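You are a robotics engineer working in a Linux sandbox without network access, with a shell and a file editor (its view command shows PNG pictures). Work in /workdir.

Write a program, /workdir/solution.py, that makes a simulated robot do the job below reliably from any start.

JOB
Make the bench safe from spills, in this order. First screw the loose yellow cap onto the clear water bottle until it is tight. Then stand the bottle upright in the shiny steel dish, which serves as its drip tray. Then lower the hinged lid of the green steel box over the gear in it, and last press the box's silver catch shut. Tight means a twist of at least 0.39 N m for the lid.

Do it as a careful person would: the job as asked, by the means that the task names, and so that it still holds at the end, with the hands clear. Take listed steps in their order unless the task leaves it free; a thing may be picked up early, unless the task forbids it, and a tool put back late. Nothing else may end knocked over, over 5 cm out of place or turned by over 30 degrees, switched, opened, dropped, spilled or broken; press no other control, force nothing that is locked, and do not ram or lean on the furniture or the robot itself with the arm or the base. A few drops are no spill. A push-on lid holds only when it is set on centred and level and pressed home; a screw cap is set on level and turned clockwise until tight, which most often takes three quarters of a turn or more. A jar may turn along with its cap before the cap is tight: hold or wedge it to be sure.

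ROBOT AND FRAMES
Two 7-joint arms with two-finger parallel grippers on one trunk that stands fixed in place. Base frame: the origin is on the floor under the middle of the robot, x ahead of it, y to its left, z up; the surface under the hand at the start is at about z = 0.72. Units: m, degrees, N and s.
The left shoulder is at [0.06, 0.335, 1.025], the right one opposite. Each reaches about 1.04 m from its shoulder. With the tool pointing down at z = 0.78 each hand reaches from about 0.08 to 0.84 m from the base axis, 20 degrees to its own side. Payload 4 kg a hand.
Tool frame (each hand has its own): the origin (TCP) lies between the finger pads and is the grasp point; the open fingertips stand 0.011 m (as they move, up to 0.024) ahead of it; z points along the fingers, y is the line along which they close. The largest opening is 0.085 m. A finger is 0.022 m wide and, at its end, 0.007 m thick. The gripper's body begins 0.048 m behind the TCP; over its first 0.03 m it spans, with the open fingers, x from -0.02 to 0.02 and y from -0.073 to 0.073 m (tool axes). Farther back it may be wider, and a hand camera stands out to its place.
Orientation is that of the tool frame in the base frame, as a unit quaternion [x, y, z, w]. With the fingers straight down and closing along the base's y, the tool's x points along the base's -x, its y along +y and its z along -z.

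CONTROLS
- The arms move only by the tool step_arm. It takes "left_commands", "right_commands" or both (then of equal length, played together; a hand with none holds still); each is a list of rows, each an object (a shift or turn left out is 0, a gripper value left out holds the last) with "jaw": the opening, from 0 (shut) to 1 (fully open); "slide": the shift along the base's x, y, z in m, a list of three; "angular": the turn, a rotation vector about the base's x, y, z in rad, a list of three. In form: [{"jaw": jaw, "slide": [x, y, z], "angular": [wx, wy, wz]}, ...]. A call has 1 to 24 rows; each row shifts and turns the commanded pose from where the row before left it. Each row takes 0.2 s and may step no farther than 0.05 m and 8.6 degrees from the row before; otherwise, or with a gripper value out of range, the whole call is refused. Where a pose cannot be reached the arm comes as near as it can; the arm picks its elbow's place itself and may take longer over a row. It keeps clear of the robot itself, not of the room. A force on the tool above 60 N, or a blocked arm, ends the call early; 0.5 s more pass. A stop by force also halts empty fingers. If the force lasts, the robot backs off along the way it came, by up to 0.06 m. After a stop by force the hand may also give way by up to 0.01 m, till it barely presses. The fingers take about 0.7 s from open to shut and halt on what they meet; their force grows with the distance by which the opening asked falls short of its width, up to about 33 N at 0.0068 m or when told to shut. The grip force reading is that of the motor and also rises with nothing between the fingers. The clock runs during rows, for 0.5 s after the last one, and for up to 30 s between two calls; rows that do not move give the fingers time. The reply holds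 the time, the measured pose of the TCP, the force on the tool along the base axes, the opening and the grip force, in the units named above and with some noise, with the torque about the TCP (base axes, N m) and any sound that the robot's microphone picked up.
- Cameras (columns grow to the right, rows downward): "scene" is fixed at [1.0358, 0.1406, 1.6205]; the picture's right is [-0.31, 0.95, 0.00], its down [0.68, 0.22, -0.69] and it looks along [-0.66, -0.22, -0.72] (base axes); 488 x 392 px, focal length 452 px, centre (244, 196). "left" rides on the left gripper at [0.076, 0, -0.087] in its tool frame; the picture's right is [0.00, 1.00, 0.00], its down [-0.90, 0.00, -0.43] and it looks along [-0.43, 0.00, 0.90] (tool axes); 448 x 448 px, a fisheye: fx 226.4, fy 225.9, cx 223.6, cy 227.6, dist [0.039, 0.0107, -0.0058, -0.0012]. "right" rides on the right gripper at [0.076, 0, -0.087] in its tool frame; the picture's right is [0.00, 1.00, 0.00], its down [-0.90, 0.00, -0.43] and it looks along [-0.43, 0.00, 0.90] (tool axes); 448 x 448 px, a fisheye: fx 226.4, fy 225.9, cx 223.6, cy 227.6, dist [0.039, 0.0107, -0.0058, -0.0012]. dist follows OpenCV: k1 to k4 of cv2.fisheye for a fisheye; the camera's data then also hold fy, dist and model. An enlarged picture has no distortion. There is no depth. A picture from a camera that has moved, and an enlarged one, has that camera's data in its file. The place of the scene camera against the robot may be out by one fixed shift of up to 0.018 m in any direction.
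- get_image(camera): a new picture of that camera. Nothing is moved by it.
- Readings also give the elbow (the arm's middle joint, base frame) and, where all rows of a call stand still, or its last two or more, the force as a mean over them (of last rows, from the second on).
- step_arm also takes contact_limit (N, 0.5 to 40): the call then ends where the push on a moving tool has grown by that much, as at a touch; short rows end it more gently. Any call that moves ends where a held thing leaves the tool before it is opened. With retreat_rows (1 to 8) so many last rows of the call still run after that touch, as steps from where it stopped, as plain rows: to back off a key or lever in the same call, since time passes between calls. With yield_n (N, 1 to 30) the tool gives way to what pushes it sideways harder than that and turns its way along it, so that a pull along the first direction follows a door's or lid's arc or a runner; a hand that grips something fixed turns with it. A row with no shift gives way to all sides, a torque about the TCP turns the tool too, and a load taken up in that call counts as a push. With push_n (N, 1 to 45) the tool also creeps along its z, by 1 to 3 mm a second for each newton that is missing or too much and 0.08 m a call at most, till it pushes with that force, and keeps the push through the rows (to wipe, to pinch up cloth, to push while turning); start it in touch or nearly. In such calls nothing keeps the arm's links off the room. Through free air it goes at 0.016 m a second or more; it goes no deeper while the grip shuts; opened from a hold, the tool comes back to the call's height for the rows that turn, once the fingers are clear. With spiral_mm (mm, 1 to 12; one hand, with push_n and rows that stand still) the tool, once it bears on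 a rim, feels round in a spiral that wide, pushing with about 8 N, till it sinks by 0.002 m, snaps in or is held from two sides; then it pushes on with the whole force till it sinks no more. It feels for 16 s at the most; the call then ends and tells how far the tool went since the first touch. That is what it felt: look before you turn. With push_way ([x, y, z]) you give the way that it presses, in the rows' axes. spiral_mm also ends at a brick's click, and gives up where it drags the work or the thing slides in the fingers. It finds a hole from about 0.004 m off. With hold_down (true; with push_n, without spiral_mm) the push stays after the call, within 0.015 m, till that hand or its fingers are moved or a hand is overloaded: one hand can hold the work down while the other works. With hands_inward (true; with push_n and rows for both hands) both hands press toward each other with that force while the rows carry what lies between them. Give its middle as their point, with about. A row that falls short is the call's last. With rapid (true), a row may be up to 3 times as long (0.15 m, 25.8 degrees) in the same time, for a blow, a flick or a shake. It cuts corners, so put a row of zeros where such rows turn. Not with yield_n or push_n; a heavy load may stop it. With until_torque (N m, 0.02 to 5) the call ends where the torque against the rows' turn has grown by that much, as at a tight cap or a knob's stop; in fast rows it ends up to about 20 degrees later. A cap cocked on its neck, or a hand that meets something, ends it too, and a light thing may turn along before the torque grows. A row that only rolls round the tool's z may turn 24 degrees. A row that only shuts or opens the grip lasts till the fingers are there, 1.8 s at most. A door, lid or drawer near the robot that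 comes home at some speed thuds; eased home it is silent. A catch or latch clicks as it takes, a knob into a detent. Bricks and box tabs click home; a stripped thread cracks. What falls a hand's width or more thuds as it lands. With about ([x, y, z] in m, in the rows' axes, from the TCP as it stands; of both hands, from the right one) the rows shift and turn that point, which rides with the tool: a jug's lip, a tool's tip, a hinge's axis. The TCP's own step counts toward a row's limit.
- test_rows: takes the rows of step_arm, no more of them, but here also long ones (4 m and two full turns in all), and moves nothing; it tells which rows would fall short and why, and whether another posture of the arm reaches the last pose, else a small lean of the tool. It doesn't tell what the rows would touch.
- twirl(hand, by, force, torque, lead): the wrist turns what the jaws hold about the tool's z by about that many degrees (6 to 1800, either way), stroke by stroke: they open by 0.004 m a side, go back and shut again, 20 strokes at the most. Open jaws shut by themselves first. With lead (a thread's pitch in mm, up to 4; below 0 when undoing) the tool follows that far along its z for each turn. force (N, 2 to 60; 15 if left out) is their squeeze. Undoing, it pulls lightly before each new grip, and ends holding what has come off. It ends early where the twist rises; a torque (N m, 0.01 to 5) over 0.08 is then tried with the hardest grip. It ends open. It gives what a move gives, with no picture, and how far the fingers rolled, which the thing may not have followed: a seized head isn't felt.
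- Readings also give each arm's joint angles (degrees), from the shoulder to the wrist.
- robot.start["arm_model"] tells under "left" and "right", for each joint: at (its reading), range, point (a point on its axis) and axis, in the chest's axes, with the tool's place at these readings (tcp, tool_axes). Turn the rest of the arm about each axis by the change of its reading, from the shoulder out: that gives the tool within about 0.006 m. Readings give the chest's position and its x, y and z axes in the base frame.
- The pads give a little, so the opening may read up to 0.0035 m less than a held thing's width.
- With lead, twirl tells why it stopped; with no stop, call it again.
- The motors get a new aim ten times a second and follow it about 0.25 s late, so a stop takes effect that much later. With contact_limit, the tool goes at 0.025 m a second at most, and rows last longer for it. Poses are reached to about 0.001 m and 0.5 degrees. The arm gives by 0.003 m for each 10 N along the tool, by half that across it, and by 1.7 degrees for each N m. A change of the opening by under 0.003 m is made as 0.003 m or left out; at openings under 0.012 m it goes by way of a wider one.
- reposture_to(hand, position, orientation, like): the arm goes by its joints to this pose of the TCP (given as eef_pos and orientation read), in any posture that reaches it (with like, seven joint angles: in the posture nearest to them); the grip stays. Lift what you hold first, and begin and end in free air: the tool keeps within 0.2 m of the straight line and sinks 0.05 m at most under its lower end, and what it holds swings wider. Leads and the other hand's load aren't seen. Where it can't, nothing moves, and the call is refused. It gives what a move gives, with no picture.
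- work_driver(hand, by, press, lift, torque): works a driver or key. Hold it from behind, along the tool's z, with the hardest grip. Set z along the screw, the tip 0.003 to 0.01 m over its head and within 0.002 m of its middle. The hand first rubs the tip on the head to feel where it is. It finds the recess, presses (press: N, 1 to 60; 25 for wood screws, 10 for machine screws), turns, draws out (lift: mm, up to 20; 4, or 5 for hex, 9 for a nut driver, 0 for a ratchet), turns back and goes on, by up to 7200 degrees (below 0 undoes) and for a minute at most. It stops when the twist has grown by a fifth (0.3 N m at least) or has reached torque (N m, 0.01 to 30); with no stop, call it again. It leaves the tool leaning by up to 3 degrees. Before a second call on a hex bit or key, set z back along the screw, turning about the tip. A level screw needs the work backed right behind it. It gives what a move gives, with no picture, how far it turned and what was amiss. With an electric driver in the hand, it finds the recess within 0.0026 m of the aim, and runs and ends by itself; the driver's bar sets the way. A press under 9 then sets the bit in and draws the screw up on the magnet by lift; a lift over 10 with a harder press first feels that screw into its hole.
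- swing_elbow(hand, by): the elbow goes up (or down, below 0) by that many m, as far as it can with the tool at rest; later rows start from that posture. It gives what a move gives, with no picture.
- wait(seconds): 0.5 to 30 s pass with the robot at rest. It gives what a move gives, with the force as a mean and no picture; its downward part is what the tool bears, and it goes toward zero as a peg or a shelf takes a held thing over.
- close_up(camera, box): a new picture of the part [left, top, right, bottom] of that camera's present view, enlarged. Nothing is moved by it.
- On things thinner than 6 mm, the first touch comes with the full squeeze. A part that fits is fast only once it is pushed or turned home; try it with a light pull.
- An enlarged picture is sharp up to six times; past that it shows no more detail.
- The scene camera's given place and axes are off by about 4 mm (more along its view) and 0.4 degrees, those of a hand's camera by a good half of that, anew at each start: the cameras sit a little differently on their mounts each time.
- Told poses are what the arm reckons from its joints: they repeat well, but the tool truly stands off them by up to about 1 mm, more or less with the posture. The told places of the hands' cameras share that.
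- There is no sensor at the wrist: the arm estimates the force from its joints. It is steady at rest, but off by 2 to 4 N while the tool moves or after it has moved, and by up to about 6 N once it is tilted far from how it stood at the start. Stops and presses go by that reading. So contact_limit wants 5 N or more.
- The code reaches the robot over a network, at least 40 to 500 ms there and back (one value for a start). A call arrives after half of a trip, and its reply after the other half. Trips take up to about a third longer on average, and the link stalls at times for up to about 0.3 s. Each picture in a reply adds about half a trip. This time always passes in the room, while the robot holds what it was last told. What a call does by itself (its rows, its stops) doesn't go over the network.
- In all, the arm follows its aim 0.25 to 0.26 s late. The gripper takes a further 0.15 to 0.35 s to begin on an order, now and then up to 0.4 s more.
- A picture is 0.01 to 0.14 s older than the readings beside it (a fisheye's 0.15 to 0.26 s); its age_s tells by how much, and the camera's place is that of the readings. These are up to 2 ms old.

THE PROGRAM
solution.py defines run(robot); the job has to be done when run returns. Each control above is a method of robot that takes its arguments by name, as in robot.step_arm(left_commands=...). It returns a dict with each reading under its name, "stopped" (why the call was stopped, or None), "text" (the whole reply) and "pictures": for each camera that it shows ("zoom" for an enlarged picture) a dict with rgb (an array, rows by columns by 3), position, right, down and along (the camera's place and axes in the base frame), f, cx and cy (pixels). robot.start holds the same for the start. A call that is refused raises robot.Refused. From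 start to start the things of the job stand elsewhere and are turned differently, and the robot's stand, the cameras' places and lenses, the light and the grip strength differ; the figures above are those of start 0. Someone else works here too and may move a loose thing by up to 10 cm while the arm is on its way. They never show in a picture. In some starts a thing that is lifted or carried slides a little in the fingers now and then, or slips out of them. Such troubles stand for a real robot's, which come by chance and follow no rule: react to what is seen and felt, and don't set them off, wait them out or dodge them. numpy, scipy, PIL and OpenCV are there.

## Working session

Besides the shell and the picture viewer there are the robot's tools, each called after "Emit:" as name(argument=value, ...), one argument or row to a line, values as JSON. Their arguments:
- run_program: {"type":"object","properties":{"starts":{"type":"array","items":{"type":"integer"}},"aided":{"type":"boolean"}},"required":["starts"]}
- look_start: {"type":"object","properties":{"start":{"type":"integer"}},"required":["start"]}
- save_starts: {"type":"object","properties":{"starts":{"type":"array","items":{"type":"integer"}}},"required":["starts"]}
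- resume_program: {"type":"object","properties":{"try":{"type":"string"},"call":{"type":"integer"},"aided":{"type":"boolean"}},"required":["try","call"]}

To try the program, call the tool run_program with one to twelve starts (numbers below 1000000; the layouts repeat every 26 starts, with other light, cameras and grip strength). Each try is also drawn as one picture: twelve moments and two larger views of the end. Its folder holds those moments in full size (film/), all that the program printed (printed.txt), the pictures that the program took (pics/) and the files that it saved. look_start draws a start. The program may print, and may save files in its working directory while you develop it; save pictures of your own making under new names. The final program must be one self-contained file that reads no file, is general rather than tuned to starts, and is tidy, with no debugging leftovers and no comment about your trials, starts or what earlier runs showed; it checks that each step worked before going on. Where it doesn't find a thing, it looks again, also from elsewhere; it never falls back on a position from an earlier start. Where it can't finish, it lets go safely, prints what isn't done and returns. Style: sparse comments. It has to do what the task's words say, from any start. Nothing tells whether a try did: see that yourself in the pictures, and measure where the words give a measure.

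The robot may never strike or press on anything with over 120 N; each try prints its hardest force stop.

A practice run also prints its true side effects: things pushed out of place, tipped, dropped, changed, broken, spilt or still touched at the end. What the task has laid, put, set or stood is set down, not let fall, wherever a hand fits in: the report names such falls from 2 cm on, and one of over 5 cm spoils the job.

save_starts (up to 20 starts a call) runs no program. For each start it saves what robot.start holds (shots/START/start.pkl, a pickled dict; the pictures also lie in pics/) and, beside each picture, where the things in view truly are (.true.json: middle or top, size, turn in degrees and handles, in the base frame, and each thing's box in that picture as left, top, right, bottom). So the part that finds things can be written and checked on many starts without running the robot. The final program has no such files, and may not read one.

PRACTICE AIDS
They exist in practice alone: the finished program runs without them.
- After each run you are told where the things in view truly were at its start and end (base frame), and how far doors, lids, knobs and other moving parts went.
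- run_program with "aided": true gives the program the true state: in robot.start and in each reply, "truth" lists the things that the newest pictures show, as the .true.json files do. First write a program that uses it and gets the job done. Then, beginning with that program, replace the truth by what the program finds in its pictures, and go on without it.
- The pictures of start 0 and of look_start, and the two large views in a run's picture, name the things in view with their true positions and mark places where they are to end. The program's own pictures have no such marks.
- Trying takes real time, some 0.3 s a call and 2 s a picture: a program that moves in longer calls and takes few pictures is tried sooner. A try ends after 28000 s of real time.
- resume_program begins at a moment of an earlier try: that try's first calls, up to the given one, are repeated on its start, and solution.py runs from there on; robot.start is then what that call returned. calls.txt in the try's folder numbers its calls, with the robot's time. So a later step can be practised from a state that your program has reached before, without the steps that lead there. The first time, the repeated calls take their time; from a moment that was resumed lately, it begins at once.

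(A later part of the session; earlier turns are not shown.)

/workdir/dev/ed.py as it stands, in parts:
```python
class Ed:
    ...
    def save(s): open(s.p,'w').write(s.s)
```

Emit:
run_program(
  starts=[197,198,199,200,201,202,203,204,205,206,207,208],
)

```text
start 197: the program ran to its end; ended at 272 s after 156 calls; force stops 0; side effects: none; picture: runs/050_start197/film.png
truly, at the start (base frame, m): water bottle middle [0.433, -0.159, 0.826], turned -67.0 degrees; steel parts dish middle [0.648, -0.12, 0.741], turned 90.0 degrees; battery box lid middle [0.546, 0.301, 0.87], turned to 105.0 degrees (shut 0.0, open 105.0); battery box catch middle [0.353, 0.296, 0.799], turned to 90.0 degrees (shut 0.0, open 90.0); lid middle [0.42, 0.05, 0.726], turned -90.0 degrees; dual charger current roller middle [0.452, 0.312, 0.754], turned to -0.0 degrees (shut 0.0, open 360.0); green steel battery box middle [0.434, 0.3, 0.757], turned -90.0 degrees; purple flight battery middle [0.601, 0.082, 0.733], turned -4.0 degrees; power bank middle [0.442, 0.24, 0.731], turned -90.0 degrees; black dual charger middle [0.438, 0.35, 0.739], turned -90.0 degrees; orange flight battery middle [0.601, 0.148, 0.733], turned 1.0 degrees
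truly, at the end (base frame, m): water bottle middle [0.647, -0.119, 0.84], turned -114.0 degrees; steel parts dish middle [0.648, -0.12, 0.741], turned 90.0 degrees; battery box lid middle [0.438, 0.302, 0.792], turned to -0.0 degrees (shut 0.0, open 105.0); battery box catch middle [0.357, 0.301, 0.799], turned to -0.0 degrees (shut 0.0, open 90.0); lid middle [0.647, -0.119, 0.944], turned -44.0 degrees; green steel battery box middle [0.434, 0.301, 0.757], turned -90.0 degrees; grey wash bowl middle [0.763, -0.335, 0.747], turned -90.0 degrees; blue flight battery middle [0.601, 0.278, 0.733], turned 3.0 degrees; hex key middle [0.6, -0.43, 0.722], turned 0.0 degrees; red spare stub antenna middle [0.823, -0.105, 0.729], turned 169.0 degrees; sponge middle [0.585, 0.4, 0.736]; green flight battery middle [0.601, 0.212, 0.733], turned -2.0 degrees; mug middle [0.585, 0.51, 0.767], turned 30.0 degrees; red spare stub antenna middle [0.835, -0.058, 0.729], turned -166.0 degrees; orange flight battery middle [0.601, 0.148, 0.733], turned 1.0 degrees; pink left-hand push-on propeller middle [0.875, -0.11, 0.725], turned -90.0 degrees
truly, parts that move: battery box lid turns from 0 (shut) to 105 (open) degrees: 105 at the start, -0 to 105 on the way, -0 at the end; battery box catch turns from 0 (shut) to 90 (open) degrees: 90 at the start, -0 to 90 on the way, -0 at the end; dual charger current roller turns from 0 (shut) to 360 (open) degrees: -0 at the start, -0 to -0 on the way, -0 at the end; dual charger start key slides from 0 (shut) to 2 (open) mm: -0 at the start, -0 to -0 on the way, -0 at the end; dual charger store key slides from 0 (shut) to 2 (open) mm: -0 at the start, -0 to -0 on the way, -0 at the end; battery checker socket slides from 0 (shut) to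 0 (open) mm: -0 at the start, -0 to -0 on the way, -0 at the end; power station switch turns from -18 (shut) to 18 (open) degrees: -18 at the start, -18 to -18 on the way, -18 at the end
Done: the bottle is capped and in its dish, the box is shut and latched.

start 198: the program ran to its end; ended at 262 s after 177 calls; force stops 0; side effects: none; picture: runs/050_start198/film.png
truly, at the start (base frame, m): water bottle middle [0.662, -0.094, 0.826], turned -92.0 degrees; steel parts dish middle [0.576, -0.271, 0.741], turned 65.0 degrees; battery box lid middle [0.546, 0.301, 0.87], turned to 105.0 degrees (shut 0.0, open 105.0); battery box catch middle [0.353, 0.296, 0.799], turned to 90.0 degrees (shut 0.0, open 90.0); green steel battery box middle [0.434, 0.3, 0.757], turned -90.0 degrees; black dual charger middle [0.438, 0.35, 0.739], turned -90.0 degrees; power bank middle [0.442, 0.24, 0.731], turned -90.0 degrees; sponge middle [0.585, 0.4, 0.736]; mug middle [0.585, 0.51, 0.767], turned 30.0 degrees; green flight battery middle [0.601, 0.212, 0.733], turned -2.0 degrees; orange flight battery middle [0.601, 0.148, 0.733], turned 1.0 degrees
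truly, at the end (base frame, m): water bottle middle [0.577, -0.268, 0.84], turned -85.0 degrees; steel parts dish middle [0.576, -0.271, 0.741], turned 65.0 degrees; battery box lid middle [0.439, 0.302, 0.792], turned to -0.0 degrees (shut 0.0, open 105.0); battery box catch middle [0.357, 0.302, 0.799], turned to -0.0 degrees (shut 0.0, open 90.0); lid middle [0.577, -0.268, 0.944], turned -10.0 degrees; green steel battery box middle [0.434, 0.301, 0.757], turned -90.0 degrees; grey wash bowl middle [0.763, -0.335, 0.747], turned -90.0 degrees; pliers middle [0.567, -0.582, 0.728], turned -85.0 degrees; blue flight battery middle [0.601, 0.278, 0.733], turned 3.0 degrees; sponge middle [0.585, 0.4, 0.736]; green flight battery middle [0.601, 0.212, 0.733], turned -2.0 degrees; kitchen scale middle [0.38, -0.55, 0.729], turned -90.0 degrees; mug middle [0.585, 0.51, 0.767], turned 30.0 degrees; orange flight battery middle [0.601, 0.148, 0.733], turned 1.0 degrees
truly, parts that move: battery box lid turns from 0 (shut) to 105 (open) degrees: 105 at the start, -0 to 105 on the way, -0 at the end; battery box catch turns from 0 (shut) to 90 (open) degrees: 90 at the start, -0 to 90 on the way, -0 at the end; dual charger current roller turns from 0 (shut) to 360 (open) degrees: -0 at the start, -0 to -0 on the way, -0 at the end; dual charger start key slides from 0 (shut) to 2 (open) mm: -0 at the start, -0 to -0 on the way, -0 at the end; dual charger store key slides from 0 (shut) to 2 (open) mm: -0 at the start, -0 to -0 on the way, -0 at the end; dual charger power inlet slides from 0 (shut) to 0 (open) mm: -0 at the start, -0 to -0 on the way, -0 at the end; battery checker socket slides from 0 (shut) to 0 (open) mm: -0 at the start, -0 to -0 on the way, -0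 at the end; kitchen scale tare button slides from 0 (shut) to 2 (open) mm: -0 at the start, -0 to -0 on the way, -0 at the end
Done: the bottle is capped and in its dish, the box is shut and latched.

start 199: the program ran to its end; ended at 274 s after 155 calls; force stops 0; side effects: none; picture: runs/050_start199/film.png
truly, at the start (base frame, m): water bottle middle [0.45, -0.163, 0.826], turned 118.0 degrees; steel parts dish middle [0.574, -0.362, 0.741], turned -96.0 degrees; battery box lid middle [0.596, 0.251, 0.87], turned to 105.0 degrees (shut 0.0, open 105.0); battery box catch middle [0.403, 0.246, 0.799], turned to 90.0 degrees (shut 0.0, open 90.0); lid middle [0.47, 0.0, 0.726], turned -90.0 degrees; green steel battery box middle [0.484, 0.25, 0.757], turned -90.0 degrees; black dual charger middle [0.488, 0.3, 0.739], turned -90.0 degrees; power bank middle [0.492, 0.19, 0.731], turned -90.0 degrees; purple flight battery middle [0.651, 0.032, 0.733], turned -4.0 degrees
truly, at the end (base frame, m): water bottle middle [0.574, -0.358, 0.84], turned 75.0 degrees; steel parts dish middle [0.574, -0.362, 0.741], turned -96.0 degrees; battery box lid middle [0.489, 0.253, 0.792], turned to -0.0 degrees (shut 0.0, open 105.0); battery box catch middle [0.408, 0.252, 0.799], turned to -0.0 degrees (shut 0.0, open 90.0); lid middle [0.574, -0.358, 0.944], turned -43.0 degrees; green steel battery box middle [0.484, 0.252, 0.757], turned -90.0 degrees; hex key middle [0.65, -0.48, 0.722], turned 0.0 degrees; kitchen scale middle [0.43, -0.6, 0.729], turned -90.0 degrees; pliers middle [0.617, -0.632, 0.728], turned -85.0 degrees; cross screwdriver middle [0.705, -0.58, 0.735], turned -92.0 degrees; blue flight battery middle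 [0.651, 0.228, 0.733], turned 3.0 degrees; sponge middle [0.635, 0.35, 0.736]; green flight battery middle [0.651, 0.162, 0.733], turned -2.0 degrees; nut driver middle [0.75, -0.585, 0.735], turned -87.0 degrees; mug middle [0.635, 0.46, 0.767], turned 30.0 degrees; grey wash bowl middle [0.813, -0.385, 0.747], turned -90.0 degrees
truly, parts that move: battery box lid turns from 0 (shut) to 105 (open) degrees: 105 at the start, -0 to 105 on the way, -0 at the end; battery box catch turns from 0 (shut) to 90 (open) degrees: 90 at the start, -0 to 90 on the way, -0 at the end; dual charger current roller turns from 0 (shut) to 360 (open) degrees: -0 at the start, -0 to -0 on the way, -0 at the end; dual charger start key slides from 0 (shut) to 2 (open) mm: -0 at the start, -0 to -0 on the way, -0 at the end; dual charger store key slides from 0 (shut) to 2 (open) mm: -0 at the start, -0 to -0 on the way, -0 at the end; kitchen scale tare button slides from 0 (shut) to 2 (open) mm: -0 at the start, -0 to -0 on the way, -0 at the end; power station switch turns from -18 (shut) to 18 (open) degrees: -18 at the start, -18 to -18 on the way, -18 at the end
Done: the bottle is capped and in its dish, the box is shut and latched.

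start 200: the program ran to its end; ended at 282 s after 176 calls; force stops 0; side effects: none; picture: runs/050_start200/film.png
truly, at the start (base frame, m): water bottle middle [0.366, -0.247, 0.826], turned -116.0 degrees; steel parts dish middle [0.532, -0.379, 0.741], turned -19.0 degrees; battery box lid middle [0.546, 0.201, 0.87], turned to 105.0 degrees (shut 0.0, open 105.0); battery box catch middle [0.353, 0.196, 0.799], turned to 90.0 degrees (shut 0.0, open 90.0); green steel battery box middle [0.434, 0.2, 0.757], turned -90.0 degrees; black dual charger middle [0.438, 0.25, 0.739], turned -90.0 degrees; power bank middle [0.442, 0.14, 0.731], turned -90.0 degrees; sponge middle [0.585, 0.3, 0.736]
truly, at the end (base frame, m): water bottle middle [0.534, -0.377, 0.84], turned -166.0 degrees; steel parts dish middle [0.532, -0.379, 0.741], turned -19.0 degrees; battery box lid middle [0.439, 0.203, 0.792], turned to -0.0 degrees (shut 0.0, open 105.0); battery box catch middle [0.358, 0.202, 0.799], turned to -0.0 degrees (shut 0.0, open 90.0); lid middle [0.534, -0.377, 0.944], turned -40.0 degrees; green steel battery box middle [0.435, 0.202, 0.757], turned -91.0 degrees; hex key middle [0.6, -0.53, 0.722], turned 0.0 degrees; cross screwdriver middle [0.655, -0.63, 0.735], turned -92.0 degrees; pliers middle [0.567, -0.682, 0.728], turned -85.0 degrees; kitchen scale middle [0.38, -0.65, 0.729], turned -90.0 degrees; blue flight battery middle [0.601, 0.178, 0.733], turned 3.0 degrees; sponge middle [0.585, 0.3, 0.736]; green flight battery middle [0.601, 0.112, 0.733], turned -2.0 degrees; grey wash bowl middle [0.763, -0.435, 0.747], turned -90.0 degrees; nut driver middle [0.7, -0.635, 0.735], turned -87.0 degrees; mug middle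 [0.585, 0.41, 0.767], turned 30.0 degrees
truly, parts that move: battery box lid turns from 0 (shut) to 105 (open) degrees: 105 at the start, -0 to 105 on the way, -0 at the end; battery box catch turns from 0 (shut) to 90 (open) degrees: 90 at the start, -0 to 90 on the way, -0 at the end; dual charger current roller turns from 0 (shut) to 360 (open) degrees: -0 at the start, -0 to -0 on the way, -0 at the end; dual charger start key slides from 0 (shut) to 2 (open) mm: -0 at the start, -0 to -0 on the way, -0 at the end; dual charger store key slides from 0 (shut) to 2 (open) mm: -0 at the start, -0 to -0 on the way, -0 at the end; dual charger right socket slides from 0 (shut) to 0 (open) mm: -0 at the start, -0 to -0 on the way, -0 at the end; dual charger left socket slides from 0 (shut) to 0 (open) mm: -0 at the start, -0 to -0 on the way, -0 at the end; kitchen scale tare button slides from 0 (shut) to 2 (open) mm: -0 at the start, -0 to -0 on the way, -0 at the end
Done: the bottle is capped and in its dish, the box is shut and latched.

start 201: the program ran to its end; ended at 261 s after 179 calls; force stops 0; side effects: none; picture: runs/050_start201/film.png
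truly, at the start (base frame, m): water bottle middle [0.59, -0.191, 0.826], turned -90.0 degrees; steel parts dish middle [0.56, -0.327, 0.741], turned 83.0 degrees; battery box lid middle [0.546, 0.251, 0.87], turned to 105.0 degrees (shut 0.0, open 105.0); battery box catch middle [0.353, 0.246, 0.799], turned to 90.0 degrees (shut 0.0, open 90.0); green steel battery box middle [0.434, 0.25, 0.757], turned -90.0 degrees; power bank middle [0.442, 0.19, 0.731], turned -90.0 degrees; black dual charger middle [0.438, 0.3, 0.739], turned -90.0 degrees
truly, at the end (base frame, m): water bottle middle [0.561, -0.325, 0.84], turned -90.0 degrees; steel parts dish middle [0.56, -0.327, 0.741], turned 83.0 degrees; battery box lid middle [0.438, 0.252, 0.792], turned to -0.0 degrees (shut 0.0, open 105.0); battery box catch middle [0.357, 0.251, 0.799], turned to -0.0 degrees (shut 0.0, open 90.0); lid middle [0.561, -0.325, 0.944], turned -55.0 degrees; green steel battery box middle [0.434, 0.251, 0.757], turned -90.0 degrees; hex key middle [0.6, -0.48, 0.722], turned 0.0 degrees; cross screwdriver middle [0.655, -0.58, 0.735], turned -92.0 degrees; grey wash bowl middle [0.763, -0.385, 0.747], turned -90.0 degrees; blue flight battery middle [0.601, 0.228, 0.733], turned 3.0 degrees; nut driver middle [0.7, -0.585, 0.735], turned -87.0 degrees; sponge middle [0.585, 0.35, 0.736]; green flight battery middle [0.601, 0.162, 0.733], turned -2.0 degrees; mug middle [0.585, 0.46, 0.767], turned 30.0 degrees; orange flight battery middle [0.601, 0.098, 0.733], turned 1.0 degrees; purple flight battery middle [0.601, 0.032, 0.733], turned -4.0 degrees
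truly, parts that move: battery box lid turns from 0 (shut) to 105 (open) degrees: 105 at the start, -0 to 105 on the way, -0 at the end; battery box catch turns from 0 (shut) to 90 (open) degrees: 90 at the start, -0 to 90 on the way, -0 at the end; dual charger current roller turns from 0 (shut) to 360 (open) degrees: -0 at the start, -0 to -0 on the way, -0 at the end; dual charger start key slides from 0 (shut) to 2 (open) mm: -0 at the start, -0 to -0 on the way, -0 at the end; dual charger store key slides from 0 (shut) to 2 (open) mm: -0 at the start, -0 to -0 on the way, -0 at the end; kitchen scale tare button slides from 0 (shut) to 2 (open) mm: -0 at the start, -0 to -0 on the way, -0 at the end; power station switch turns from -18 (shut) to 18 (open) degrees: -18 at the start, -18 to -18 on the way, -18 at the end
Done: the bottle is capped and in its dish, the box is shut and latched.

start 202: the program ran to its end; ended at 270 s after 181 calls; force stops 0; side effects: none; picture: runs/050_start202/film.png
truly, at the start (base frame, m): water bottle middle [0.672, -0.061, 0.826], turned -27.0 degrees; steel parts dish middle [0.478, -0.202, 0.741], turned -68.0 degrees; battery box lid middle [0.596, 0.251, 0.87], turned to 105.0 degrees (shut 0.0, open 105.0); battery box catch middle [0.403, 0.246, 0.799], turned to 90.0 degrees (shut 0.0, open 90.0)
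truly, at the end (base frame, m): water bottle middle [0.475, -0.196, 0.84], turned 13.0 degrees; steel parts dish middle [0.478, -0.202, 0.741], turned -68.0 degrees; battery box lid middle [0.488, 0.252, 0.792], turned to -0.0 degrees (shut 0.0, open 105.0); battery box catch middle [0.407, 0.251, 0.799], turned to -0.0 degrees (shut 0.0, open 90.0); lid middle [0.475, -0.196, 0.944], turned 18.0 degrees; green steel battery box middle [0.484, 0.251, 0.757], turned -90.0 degrees; blue flight battery middle [0.651, 0.228, 0.733], turned 3.0 degrees; sponge middle [0.635, 0.35, 0.736]; green flight battery middle [0.651, 0.162, 0.733], turned -2.0 degrees; mug middle [0.635, 0.46, 0.767], turned 30.0 degrees; orange flight battery middle [0.651, 0.098, 0.733], turned 1.0 degrees
truly, parts that move: battery box lid turns from 0 (shut) to 105 (open) degrees: 105 at the start, -0 to 105 on the way, -0 at the end; battery box catch turns from 0 (shut) to 90 (open) degrees: 90 at the start, -0 to 90 on the way, -0 at the end; dual charger current roller turns from 0 (shut) to 360 (open) degrees: -0 at the start, -0 to -0 on the way, -0 at the end; dual charger start key slides from 0 (shut) to 2 (open) mm: -0 at the start, -0 to -0 on the way, -0 at the end; dual charger store key slides from 0 (shut) to 2 (open) mm: -0 at the start, -0 to -0 on the way, -0 at the end; dual charger power inlet slides from 0 (shut) to 0 (open) mm: -0 at the start, -0 to -0 on the way, -0 at the end; battery checker socket slides from 0 (shut) to 0 (open) mm: -0 at the start, -0 to -0 on the way, -0 at the end; dual charger right socket slides from 0 (shut) to 0 (open) mm: -0 at the start, -0 to -0 on the way, -0 at the end
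Done: the bottle is capped and in its dish, the box is shut and latched.

start 203: the program ran to its end; ended at 284 s after 176 calls; force stops 0; side effects: none; picture: runs/050_start203/film.png
truly, at the start (base frame, m): water bottle middle [0.686, -0.154, 0.826], turned -11.0 degrees; steel parts dish middle [0.477, -0.236, 0.741], turned -67.0 degrees; battery box lid middle [0.546, 0.251, 0.87], turned to 105.0 degrees (shut 0.0, open 105.0); battery box catch middle [0.353, 0.246, 0.799], turned to 90.0 degrees (shut 0.0, open 90.0); kitchen scale middle [0.38, -0.6, 0.729], turned -90.0 degrees; pliers middle [0.567, -0.632, 0.728], turned -85.0 degrees; mug middle [0.585, 0.46, 0.767], turned 30.0 degrees; dual charger current roller middle [0.452, 0.262, 0.754], turned to -0.0 degrees (shut 0.0, open 360.0); kitchen scale tare button middle [0.294, -0.655, 0.739], slid to -0.0 (shut 0.0, open 0.002); black dual charger middle [0.438, 0.3, 0.739], turned -90.0 degrees; sponge middle [0.585, 0.35, 0.736]; green steel battery box middle [0.434, 0.25, 0.757], turned -90.0 degrees; cross screwdriver middle [0.655, -0.58, 0.735], turned -92.0 degrees; hex key middle [0.6, -0.48, 0.722], turned 0.0 degrees; blue flight battery middle [0.601, 0.228, 0.733], turned 3.0 degrees; nut driver middle [0.7, -0.585, 0.735], turned -87.0 degrees
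truly, at the end (base frame, m): water bottle middle [0.479, -0.236, 0.84], turned 27.0 degrees; steel parts dish middle [0.477, -0.236, 0.741], turned -67.0 degrees; battery box lid middle [0.438, 0.251, 0.792], turned to -0.0 degrees (shut 0.0, open 105.0); battery box catch middle [0.357, 0.25, 0.799], turned to -0.0 degrees (shut 0.0, open 90.0); lid middle [0.479, -0.236, 0.944], turned 24.0 degrees; green steel battery box middle [0.434, 0.25, 0.757], turned -90.0 degrees; hex key middle [0.6, -0.48, 0.722], turned 0.0 degrees; blue flight battery middle [0.601, 0.228, 0.733], turned 3.0 degrees; sponge middle [0.585, 0.35, 0.736]; green flight battery middle [0.601, 0.162, 0.733], turned -2.0 degrees; grey wash bowl middle [0.763, -0.385, 0.747], turned -90.0 degrees; mug middle [0.585, 0.46, 0.767], turned 30.0 degrees; orange flight battery middle [0.601, 0.098, 0.733], turned 1.0 degrees; cross screwdriver middle [0.655, -0.58, 0.735], turned -92.0 degrees; kitchen scale middle [0.38, -0.6, 0.729], turned -90.0 degrees; pliers middle [0.567, -0.632, 0.728], turned -85.0 degrees
truly, parts that move: battery box lid turns from 0 (shut) to 105 (open) degrees: 105 at the start, -0 to 105 on the way, -0 at the end; battery box catch turns from 0 (shut) to 90 (open) degrees: 90 at the start, -0 to 90 on the way, -0 at the end; dual charger current roller turns from 0 (shut) to 360 (open) degrees: -0 at the start, -0 to -0 on the way, -0 at the end; kitchen scale tare button slides from 0 (shut) to 2 (open) mm: -0 at the start, -0 to -0 on the way, -0 at the end; power station switch turns from -18 (shut) to 18 (open) degrees: -18 at the start, -18 to -18 on the way, -18 at the end; dual charger start key slides from 0 (shut) to 2 (open) mm: -0 at the start, -0 to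 -0 on the way, -0 at the end; dual charger store key slides from 0 (shut) to 2 (open) mm: -0 at the start, -0 to -0 on the way, -0 at the end; battery checker socket slides from 0 (shut) to 0 (open) mm: -0 at the start, -0 to -0 on the way, -0 at the end
Done: the bottle is capped and in its dish, the box is shut and latched.

start 204: the program ran to its end; ended at 298 s after 182 calls; force stops 0; side effects: none; picture: runs/050_start204/film.png
truly, at the start (base frame, m): water bottle middle [0.808, -0.067, 0.826], turned 70.0 degrees; steel parts dish middle [0.504, -0.289, 0.741], turned 156.0 degrees; battery box lid middle [0.646, 0.251, 0.87], turned to 105.0 degrees (shut 0.0, open 105.0); battery box catch middle [0.453, 0.246, 0.799], turned to 90.0 degrees (shut 0.0, open 90.0); kitchen scale middle [0.48, -0.6, 0.729], turned -90.0 degrees; kitchen scale tare button middle [0.394, -0.655, 0.739], slid to -0.0 (shut 0.0, open 0.002); dual charger current roller middle [0.552, 0.262, 0.754], turned to -0.0 degrees (shut 0.0, open 360.0); black dual charger middle [0.538, 0.3, 0.739], turned -90.0 degrees; green steel battery box middle [0.534, 0.25, 0.757], turned -90.0 degrees; pliers middle [0.667, -0.632, 0.728], turned -85.0 degrees; power bank middle [0.542, 0.19, 0.731], turned -90.0 degrees; mug middle [0.685, 0.46, 0.767], turned 30.0 degrees; hex key middle [0.7, -0.48, 0.722], turned 0.0 degrees; sponge middle [0.685, 0.35, 0.736]
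truly, at the end (base frame, m): water bottle middle [0.504, -0.282, 0.84], turned 106.0 degrees; steel parts dish middle [0.504, -0.289, 0.741], turned 156.0 degrees; battery box lid middle [0.538, 0.252, 0.792], turned to -0.0 degrees (shut 0.0, open 105.0); battery box catch middle [0.457, 0.251, 0.799], turned to -0.0 degrees (shut 0.0, open 90.0); lid middle [0.504, -0.282, 0.944], turned 14.0 degrees; green steel battery box middle [0.534, 0.251, 0.757], turned -90.0 degrees; kitchen scale middle [0.48, -0.6, 0.729], turned -90.0 degrees; blue flight battery middle [0.701, 0.228, 0.733], turned 3.0 degrees; hex key middle [0.7, -0.48, 0.722], turned 0.0 degrees; sponge middle [0.685, 0.35, 0.736]; green flight battery middle [0.701, 0.162, 0.733], turned -2.0 degrees; mug middle [0.685, 0.46, 0.767], turned 30.0 degrees; orange flight battery middle [0.701, 0.098, 0.733], turned 1.0 degrees; pliers middle [0.667, -0.632, 0.728], turned -85.0 degrees; cross screwdriver middle [0.755, -0.58, 0.735], turned -92.0 degrees
truly, parts that move: battery box lid turns from 0 (shut) to 105 (open) degrees: 105 at the start, -0 to 105 on the way, -0 at the end; battery box catch turns from 0 (shut) to 90 (open) degrees: 90 at the start, -0 to 90 on the way, -0 at the end; kitchen scale tare button slides from 0 (shut) to 2 (open) mm: -0 at the start, -0 to -0 on the way, -0 at the end; dual charger current roller turns from 0 (shut) to 360 (open) degrees: -0 at the start, -0 to -0 on the way, -0 at the end; battery checker socket slides from 0 (shut) to 0 (open) mm: -0 at the start, -0 to -0 on the way, -0 at the end; dual charger power inlet slides from 0 (shut) to 0 (open) mm: -0 at the start, -0 to -0 on the way, -0 at the end; dual charger store key slides from 0 (shut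) to 2 (open) mm: -0 at the start, -0 to -0 on the way, -0 at the end; dual charger start key slides from 0 (shut) to 2 (open) mm: -0 at the start, -0 to -0 on the way, -0 at the end
Done: the bottle is capped and in its dish, the box is shut and latched.

start 205: the program ran to its end; ended at 309 s after 187 calls; force stops 0; side effects: none; picture: runs/050_start205/film.png
truly, at the start (base frame, m): water bottle middle [0.831, -0.192, 0.826], turned 166.0 degrees; steel parts dish middle [0.564, -0.25, 0.741], turned 60.0 degrees; battery box lid middle [0.645, 0.251, 0.87], turned to 105.0 degrees (shut 0.0, open 105.0); battery box catch middle [0.453, 0.246, 0.799], turned to 90.0 degrees (shut 0.0, open 90.0)
truly, at the end (base frame, m): water bottle middle [0.562, -0.245, 0.84], turned -155.0 degrees; steel parts dish middle [0.564, -0.25, 0.741], turned 60.0 degrees; battery box lid middle [0.539, 0.253, 0.792], turned to -0.0 degrees (shut 0.0, open 105.0); battery box catch middle [0.458, 0.252, 0.799], turned to -0.0 degrees (shut 0.0, open 90.0); lid middle [0.562, -0.245, 0.944], turned 8.0 degrees; green steel battery box middle [0.534, 0.252, 0.757], turned -90.0 degrees; hex key middle [0.7, -0.48, 0.722], turned 0.0 degrees; blue flight battery middle [0.701, 0.229, 0.733], turned 3.0 degrees; sponge middle [0.685, 0.35, 0.736]; green flight battery middle [0.701, 0.163, 0.733], turned -2.0 degrees; kitchen scale middle [0.48, -0.6, 0.729], turned -90.0 degrees; mug middle [0.685, 0.46, 0.767], turned 30.0 degrees; orange flight battery middle [0.701, 0.098, 0.733], turned 1.0 degrees; pliers middle [0.667, -0.632, 0.728], turned -85.0 degrees; cross screwdriver middle [0.755, -0.58, 0.735], turned -92.0 degrees; grey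 wash bowl middle [0.863, -0.385, 0.747], turned -90.0 degrees
truly, parts that move: battery box lid turns from 0 (shut) to 105 (open) degrees: 105 at the start, -0 to 105 on the way, -0 at the end; battery box catch turns from 0 (shut) to 90 (open) degrees: 90 at the start, -0 to 90 on the way, -0 at the end; dual charger current roller turns from 0 (shut) to 360 (open) degrees: -0 at the start, -0 to -0 on the way, -0 at the end; battery checker socket slides from 0 (shut) to 0 (open) mm: -0 at the start, -0 to -0 on the way, -0 at the end; dual charger store key slides from 0 (shut) to 2 (open) mm: -0 at the start, -0 to -0 on the way, -0 at the end; dual charger start key slides from 0 (shut) to 2 (open) mm: -0 at the start, -0 to -0 on the way, -0 at the end; dual charger right socket slides from 0 (shut) to 0 (open) mm: -0 at the start, -0 to -0 on the way, -0 at the end; kitchen scale tare button slides from 0 (shut) to 2 (open) mm: -0 at the start, -0 to -0 on the way, -0 at the end
Done: the bottle is capped and in its dish, the box is shut and latched.

start 206: the program ran to its end; ended at 338 s after 181 calls; force stops 0; side effects: none; picture: runs/050_start206/film.png
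truly, at the start (base frame, m): water bottle middle [0.532, -0.317, 0.826], turned -179.0 degrees; steel parts dish middle [0.698, -0.132, 0.741], turned 67.0 degrees; battery box lid middle [0.646, 0.251, 0.87], turned to 105.0 degrees (shut 0.0, open 105.0); battery box catch middle [0.453, 0.246, 0.799], turned to 90.0 degrees (shut 0.0, open 90.0); green steel battery box middle [0.534, 0.25, 0.757], turned -90.0 degrees; black dual charger middle [0.538, 0.3, 0.739], turned -90.0 degrees; power bank middle [0.542, 0.19, 0.731], turned -90.0 degrees
truly, at the end (base frame, m): water bottle middle [0.701, -0.128, 0.84], turned 163.0 degrees; steel parts dish middle [0.698, -0.132, 0.741], turned 67.0 degrees; battery box lid middle [0.539, 0.252, 0.792], turned to -0.0 degrees (shut 0.0, open 105.0); battery box catch middle [0.457, 0.251, 0.799], turned to -0.0 degrees (shut 0.0, open 90.0); lid middle [0.701, -0.128, 0.944], turned -52.0 degrees; green steel battery box middle [0.534, 0.251, 0.757], turned -90.0 degrees; blue flight battery middle [0.701, 0.228, 0.733], turned 3.0 degrees; sponge middle [0.685, 0.35, 0.736]; green flight battery middle [0.701, 0.162, 0.733], turned -2.0 degrees; purple flight battery middle [0.701, 0.032, 0.733], turned -4.0 degrees; grey wash bowl middle [0.863, -0.385, 0.747], turned -90.0 degrees; mug middle [0.685, 0.46, 0.767], turned 30.0 degrees; orange flight battery middle [0.701, 0.098, 0.733], turned 1.0 degrees; red spare stub antenna middle [0.923, -0.155, 0.729], turned 169.0 degrees; purple battery lead middle [0.781, 0.033, 0.728]; hex key middle [0.7, -0.48, 0.722], turned 0.0 degrees
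truly, parts that move: battery box lid turns from 0 (shut) to 105 (open) degrees: 105 at the start, -0 to 105 on the way, -0 at the end; battery box catch turns from 0 (shut) to 90 (open) degrees: 90 at the start, -0 to 90 on the way, -0 at the end; dual charger current roller turns from 0 (shut) to 360 (open) degrees: -0 at the start, -0 to -0 on the way, -0 at the end; kitchen scale tare button slides from 0 (shut) to 2 (open) mm: -0 at the start, -0 to -0 on the way, -0 at the end; dual charger store key slides from 0 (shut) to 2 (open) mm: -0 at the start, -0 to -0 on the way, -0 at the end; dual charger start key slides from 0 (shut) to 2 (open) mm: -0 at the start, -0 to -0 on the way, -0 at the end; battery checker socket slides from 0 (shut) to 0 (open) mm: -0 at the start, -0 to -0 on the way, -0 at the end; power station switch turns from -18 (shut) to 18 (open) degrees: -18 at the start, -18 to -18 on the way, -18 at the end
Done: the bottle is capped and in its dish, the box is shut and latched.

start 207: the program ran to its end; ended at 320 s after 187 calls; force stops 0; side effects: none; picture: runs/050_start207/film.png
truly, at the start (base frame, m): water bottle middle [0.778, -0.158, 0.826], turned -57.0 degrees; steel parts dish middle [0.488, -0.434, 0.741], turned -156.0 degrees; battery box lid middle [0.595, 0.201, 0.87], turned to 105.0 degrees (shut 0.0, open 105.0); battery box catch middle [0.403, 0.196, 0.799], turned to 90.0 degrees (shut 0.0, open 90.0); green steel battery box middle [0.484, 0.2, 0.757], turned -90.0 degrees; black dual charger middle [0.488, 0.25, 0.739], turned -90.0 degrees; power bank middle [0.492, 0.14, 0.731], turned -90.0 degrees
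truly, at the end (base frame, m): water bottle middle [0.49, -0.432, 0.84], turned -32.0 degrees; steel parts dish middle [0.488, -0.434, 0.741], turned -156.0 degrees; battery box lid middle [0.489, 0.201, 0.792], turned to -0.0 degrees (shut 0.0, open 105.0); battery box catch middle [0.407, 0.2, 0.799], turned to -0.0 degrees (shut 0.0, open 90.0); lid middle [0.49, -0.432, 0.944], turned -16.0 degrees; green steel battery box middle [0.484, 0.2, 0.757], turned -90.0 degrees; kitchen scale middle [0.43, -0.65, 0.729], turned -90.0 degrees; pliers middle [0.617, -0.682, 0.728], turned -85.0 degrees; hex key middle [0.65, -0.53, 0.722], turned 0.0 degrees; blue flight battery middle [0.651, 0.179, 0.733], turned 3.0 degrees; sponge middle [0.635, 0.3, 0.736]; green flight battery middle [0.651, 0.113, 0.733], turned -2.0 degrees; cross screwdriver middle [0.705, -0.63, 0.735], turned -92.0 degrees; mug middle [0.635, 0.41, 0.767], turned 30.0 degrees; orange flight battery middle [0.651, 0.048, 0.733], turned 1.0 degrees; nut driver middle [0.75, -0.635, 0.735], turned -87.0 degrees
truly, parts that move: battery box lid turns from 0 (shut) to 105 (open) degrees: 105 at the start, 0 to 105 on the way, -0 at the end; battery box catch turns from 0 (shut) to 90 (open) degrees: 90 at the start, -0 to 90 on the way, -0 at the end; dual charger current roller turns from 0 (shut) to 360 (open) degrees: -0 at the start, -0 to -0 on the way, -0 at the end; dual charger start key slides from 0 (shut) to 2 (open) mm: -0 at the start, -0 to -0 on the way, -0 at the end; dual charger store key slides from 0 (shut) to 2 (open) mm: -0 at the start, -0 to -0 on the way, -0 at the end; battery checker socket slides from 0 (shut) to 0 (open) mm: -0 at the start, -0 to -0 on the way, -0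 at the end; dual charger right socket slides from 0 (shut) to 0 (open) mm: -0 at the start, -0 to -0 on the way, -0 at the end; kitchen scale tare button slides from 0 (shut) to 2 (open) mm: -0 at the start, -0 to -0 on the way, -0 at the end
Done: the bottle is capped and in its dish, the box is shut and latched.

start 208: the program ran to its end; ended at 293 s after 186 calls; force stops 0; side effects: none; picture: runs/050_start208/film.png
truly, at the start (base frame, m): water bottle middle [0.72, -0.247, 0.826], turned 32.0 degrees; steel parts dish middle [0.468, -0.406, 0.741], turned -169.0 degrees; battery box lid middle [0.595, 0.201, 0.87], turned to 105.0 degrees (shut 0.0, open 105.0); battery box catch middle [0.403, 0.196, 0.799], turned to 90.0 degrees (shut 0.0, open 90.0); lid middle [0.47, -0.05, 0.726], turned -90.0 degrees
truly, at the end (base frame, m): water bottle middle [0.469, -0.408, 0.84], turned 66.0 degrees; steel parts dish middle [0.468, -0.406, 0.741], turned -169.0 degrees; battery box lid middle [0.489, 0.202, 0.792], turned to -0.0 degrees (shut 0.0, open 105.0); battery box catch middle [0.408, 0.201, 0.799], turned to -0.0 degrees (shut 0.0, open 90.0); lid middle [0.469, -0.408, 0.944], turned -2.0 degrees; green steel battery box middle [0.485, 0.2, 0.757], turned -90.0 degrees; kitchen scale middle [0.43, -0.65, 0.729], turned -90.0 degrees; hex key middle [0.65, -0.53, 0.722], turned 0.0 degrees; blue flight battery middle [0.651, 0.179, 0.733], turned 3.0 degrees; sponge middle [0.635, 0.3, 0.736]; green flight battery middle [0.651, 0.113, 0.733], turned -2.0 degrees; mug middle [0.635, 0.41, 0.767], turned 30.0 degrees; cross screwdriver middle [0.705, -0.63, 0.735], turned -92.0 degrees; orange flight battery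 middle [0.651, 0.048, 0.733], turned 1.0 degrees; purple flight battery middle [0.651, -0.018, 0.733], turned -4.0 degrees
truly, parts that move: battery box lid turns from 0 (shut) to 105 (open) degrees: 105 at the start, -0 to 105 on the way, -0 at the end; battery box catch turns from 0 (shut) to 90 (open) degrees: 90 at the start, -0 to 90 on the way, -0 at the end; dual charger current roller turns from 0 (shut) to 360 (open) degrees: -0 at the start, -0 to -0 on the way, -0 at the end; dual charger start key slides from 0 (shut) to 2 (open) mm: -0 at the start, -0 to -0 on the way, -0 at the end; dual charger store key slides from 0 (shut) to 2 (open) mm: -0 at the start, -0 to -0 on the way, -0 at the end; battery checker socket slides from 0 (shut) to 0 (open) mm: -0 at the start, -0 to -0 on the way, -0 at the end; dual charger right socket slides from 0 (shut) to 0 (open) mm: -0 at the start, -0 to -0 on the way, -0 at the end; kitchen scale tare button slides from 0 (shut) to 2 (open) mm: -0 at the start, -0 to -0 on the way, -0 at the end
Done: the bottle is capped and in its dish, the box is shut and latched.
```

```bash
cd /workdir; python3 -c "
from PIL import Image, ImageDraw
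import glob
W=Image.new('RGB',(4*488,3*392))
for i,d in enumerate(sorted(glob.glob('runs/050_start*'))):
    im=Image.open(sorted(glob.glob(d+'/film/*.png'))[-1]).convert('RGB').resize((488,392)); ImageDraw.Draw(im).text((5,5),d[-3:],fill=(255,0,255))
    W.paste(im,((i%4)*488,(i//4)*392))
W.save('dev/o.png')
"; grep -h "twirl" runs/044*/dev.txt | grep -o "EXTRA.*" | cut -c1-260 | head -12; md5sum solution.py runs/050_start208/solution.py; grep -nE "open\(|truth|pickle|import " solution.py
```

```text
EXTRA ['fingers rolled: 232.0', 'strokes: 4', 'stopped: the twist at the wrist rose to the torque asked for']
EXTRA ['fingers rolled: 232.0', 'strokes: 4', 'stopped: the twist at the wrist rose to the torque asked for']
EXTRA ['fingers rolled: 252.0', 'strokes: 4', 'stopped: the twist at the wrist rose to the torque asked for']
EXTRA ['fingers rolled: 242.0', 'strokes: 4', 'stopped: the twist at the wrist rose to the torque asked for']
EXTRA ['fingers rolled: 253.0', 'strokes: 4', 'stopped: the twist at the wrist rose to the torque asked for']
EXTRA ['fingers rolled: 232.0', 'strokes: 4', 'stopped: the twist at the wrist rose to the torque asked for']
EXTRA ['fingers rolled: 232.0', 'strokes: 4', 'stopped: the twist at the wrist rose to the torque asked for']
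EXTRA ['fingers rolled: 261.0', 'strokes: 4', 'stopped: the twist at the wrist rose to the torque asked for']
EXTRA ['fingers rolled: 262.0', 'strokes: 4', 'stopped: the twist at the wrist rose to the torque asked for']
EXTRA ['fingers rolled: 261.0', 'strokes: 4', 'stopped: the twist at the wrist rose to the torque asked for']
EXTRA ['fingers rolled: 232.0', 'strokes: 4', 'stopped: the twist at the wrist rose to the torque asked for']
EXTRA ['fingers rolled: 263.0', 'strokes: 4', 'stopped: the twist at the wrist rose to the torque asked for']
65bf11ebf7b5e75981910f693be31940  solution.py
65bf11ebf7b5e75981910f693be31940  runs/050_start208/solution.py
2:import cv2
3:import numpy as np
4:from scipy.optimize import least_squares
5:from scipy.spatial.transform import Rotation as Rot
```

View /workdir/dev/o.png

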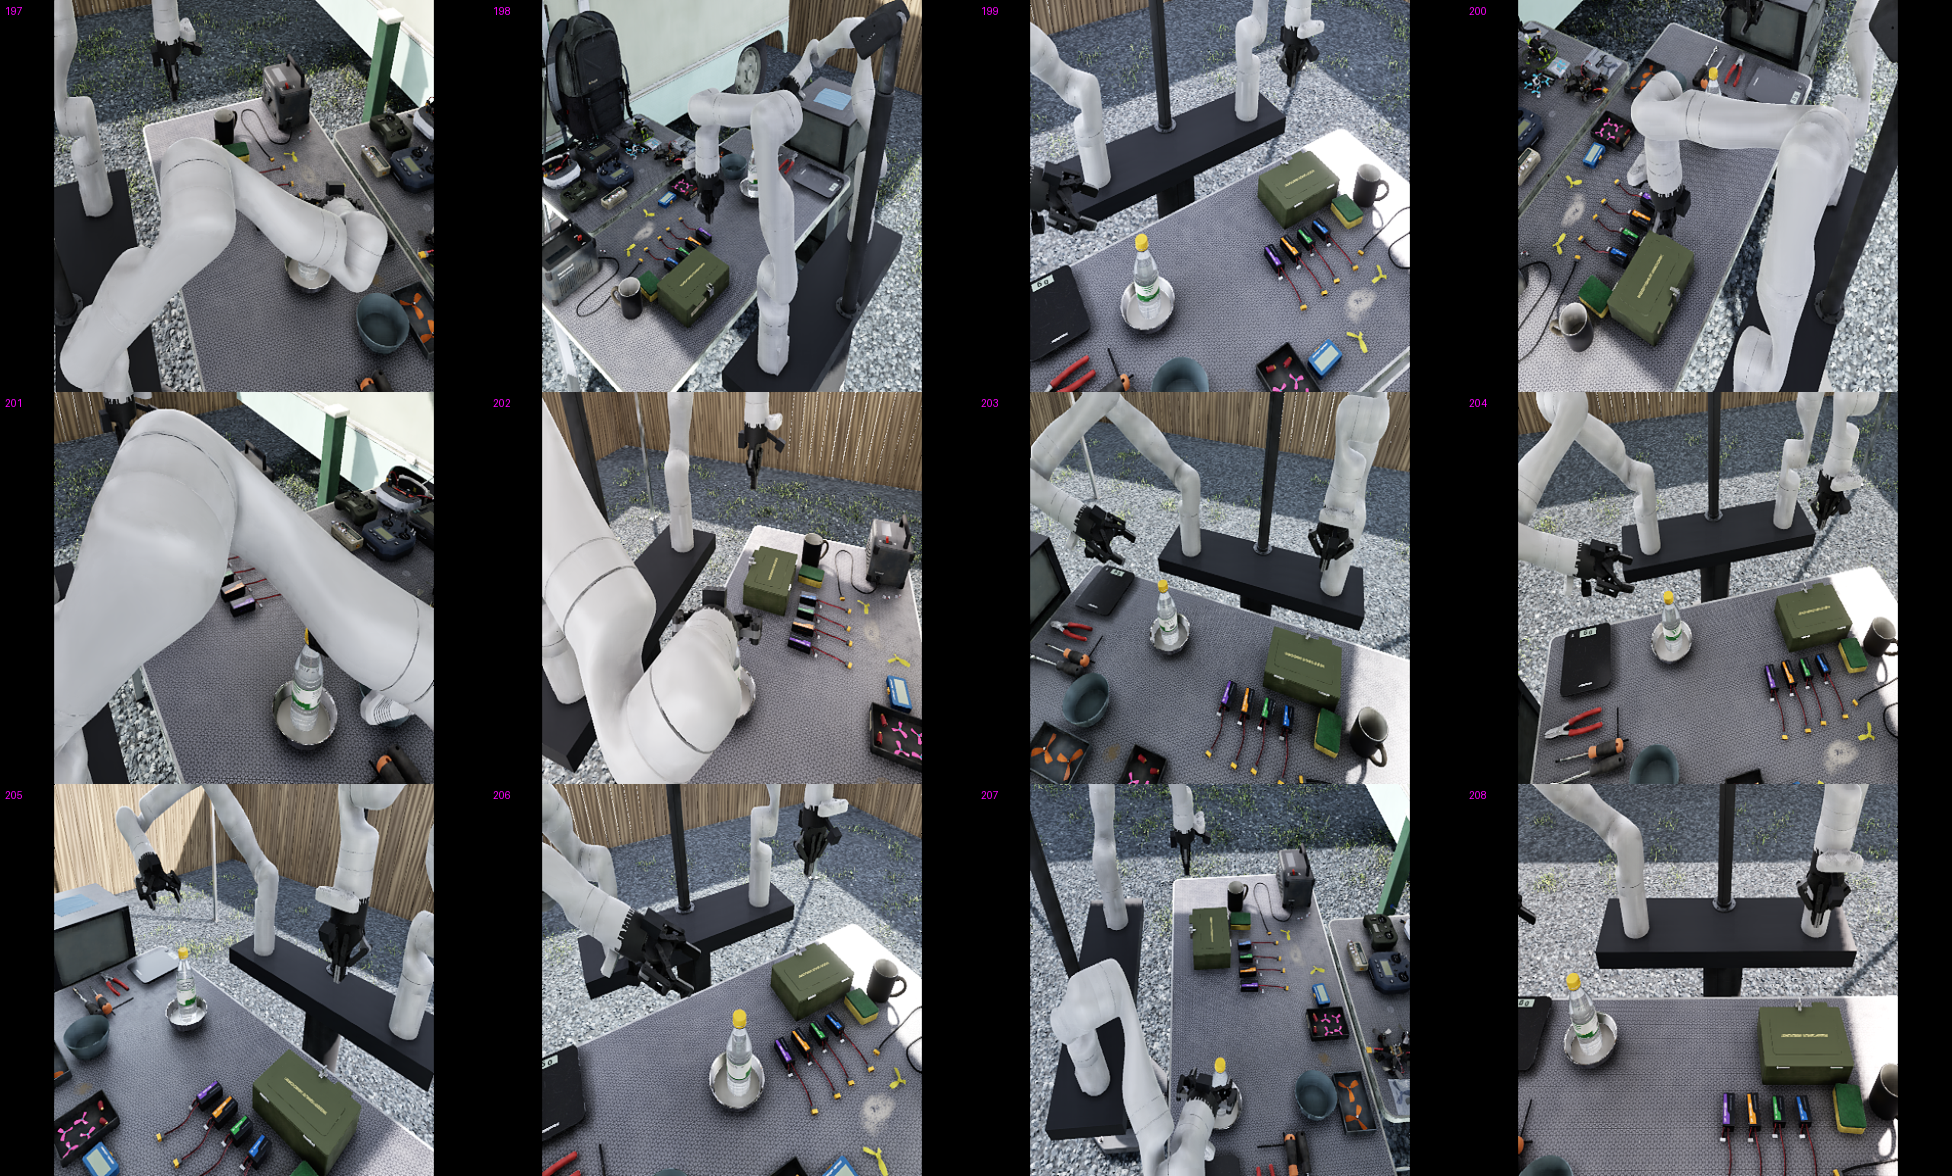

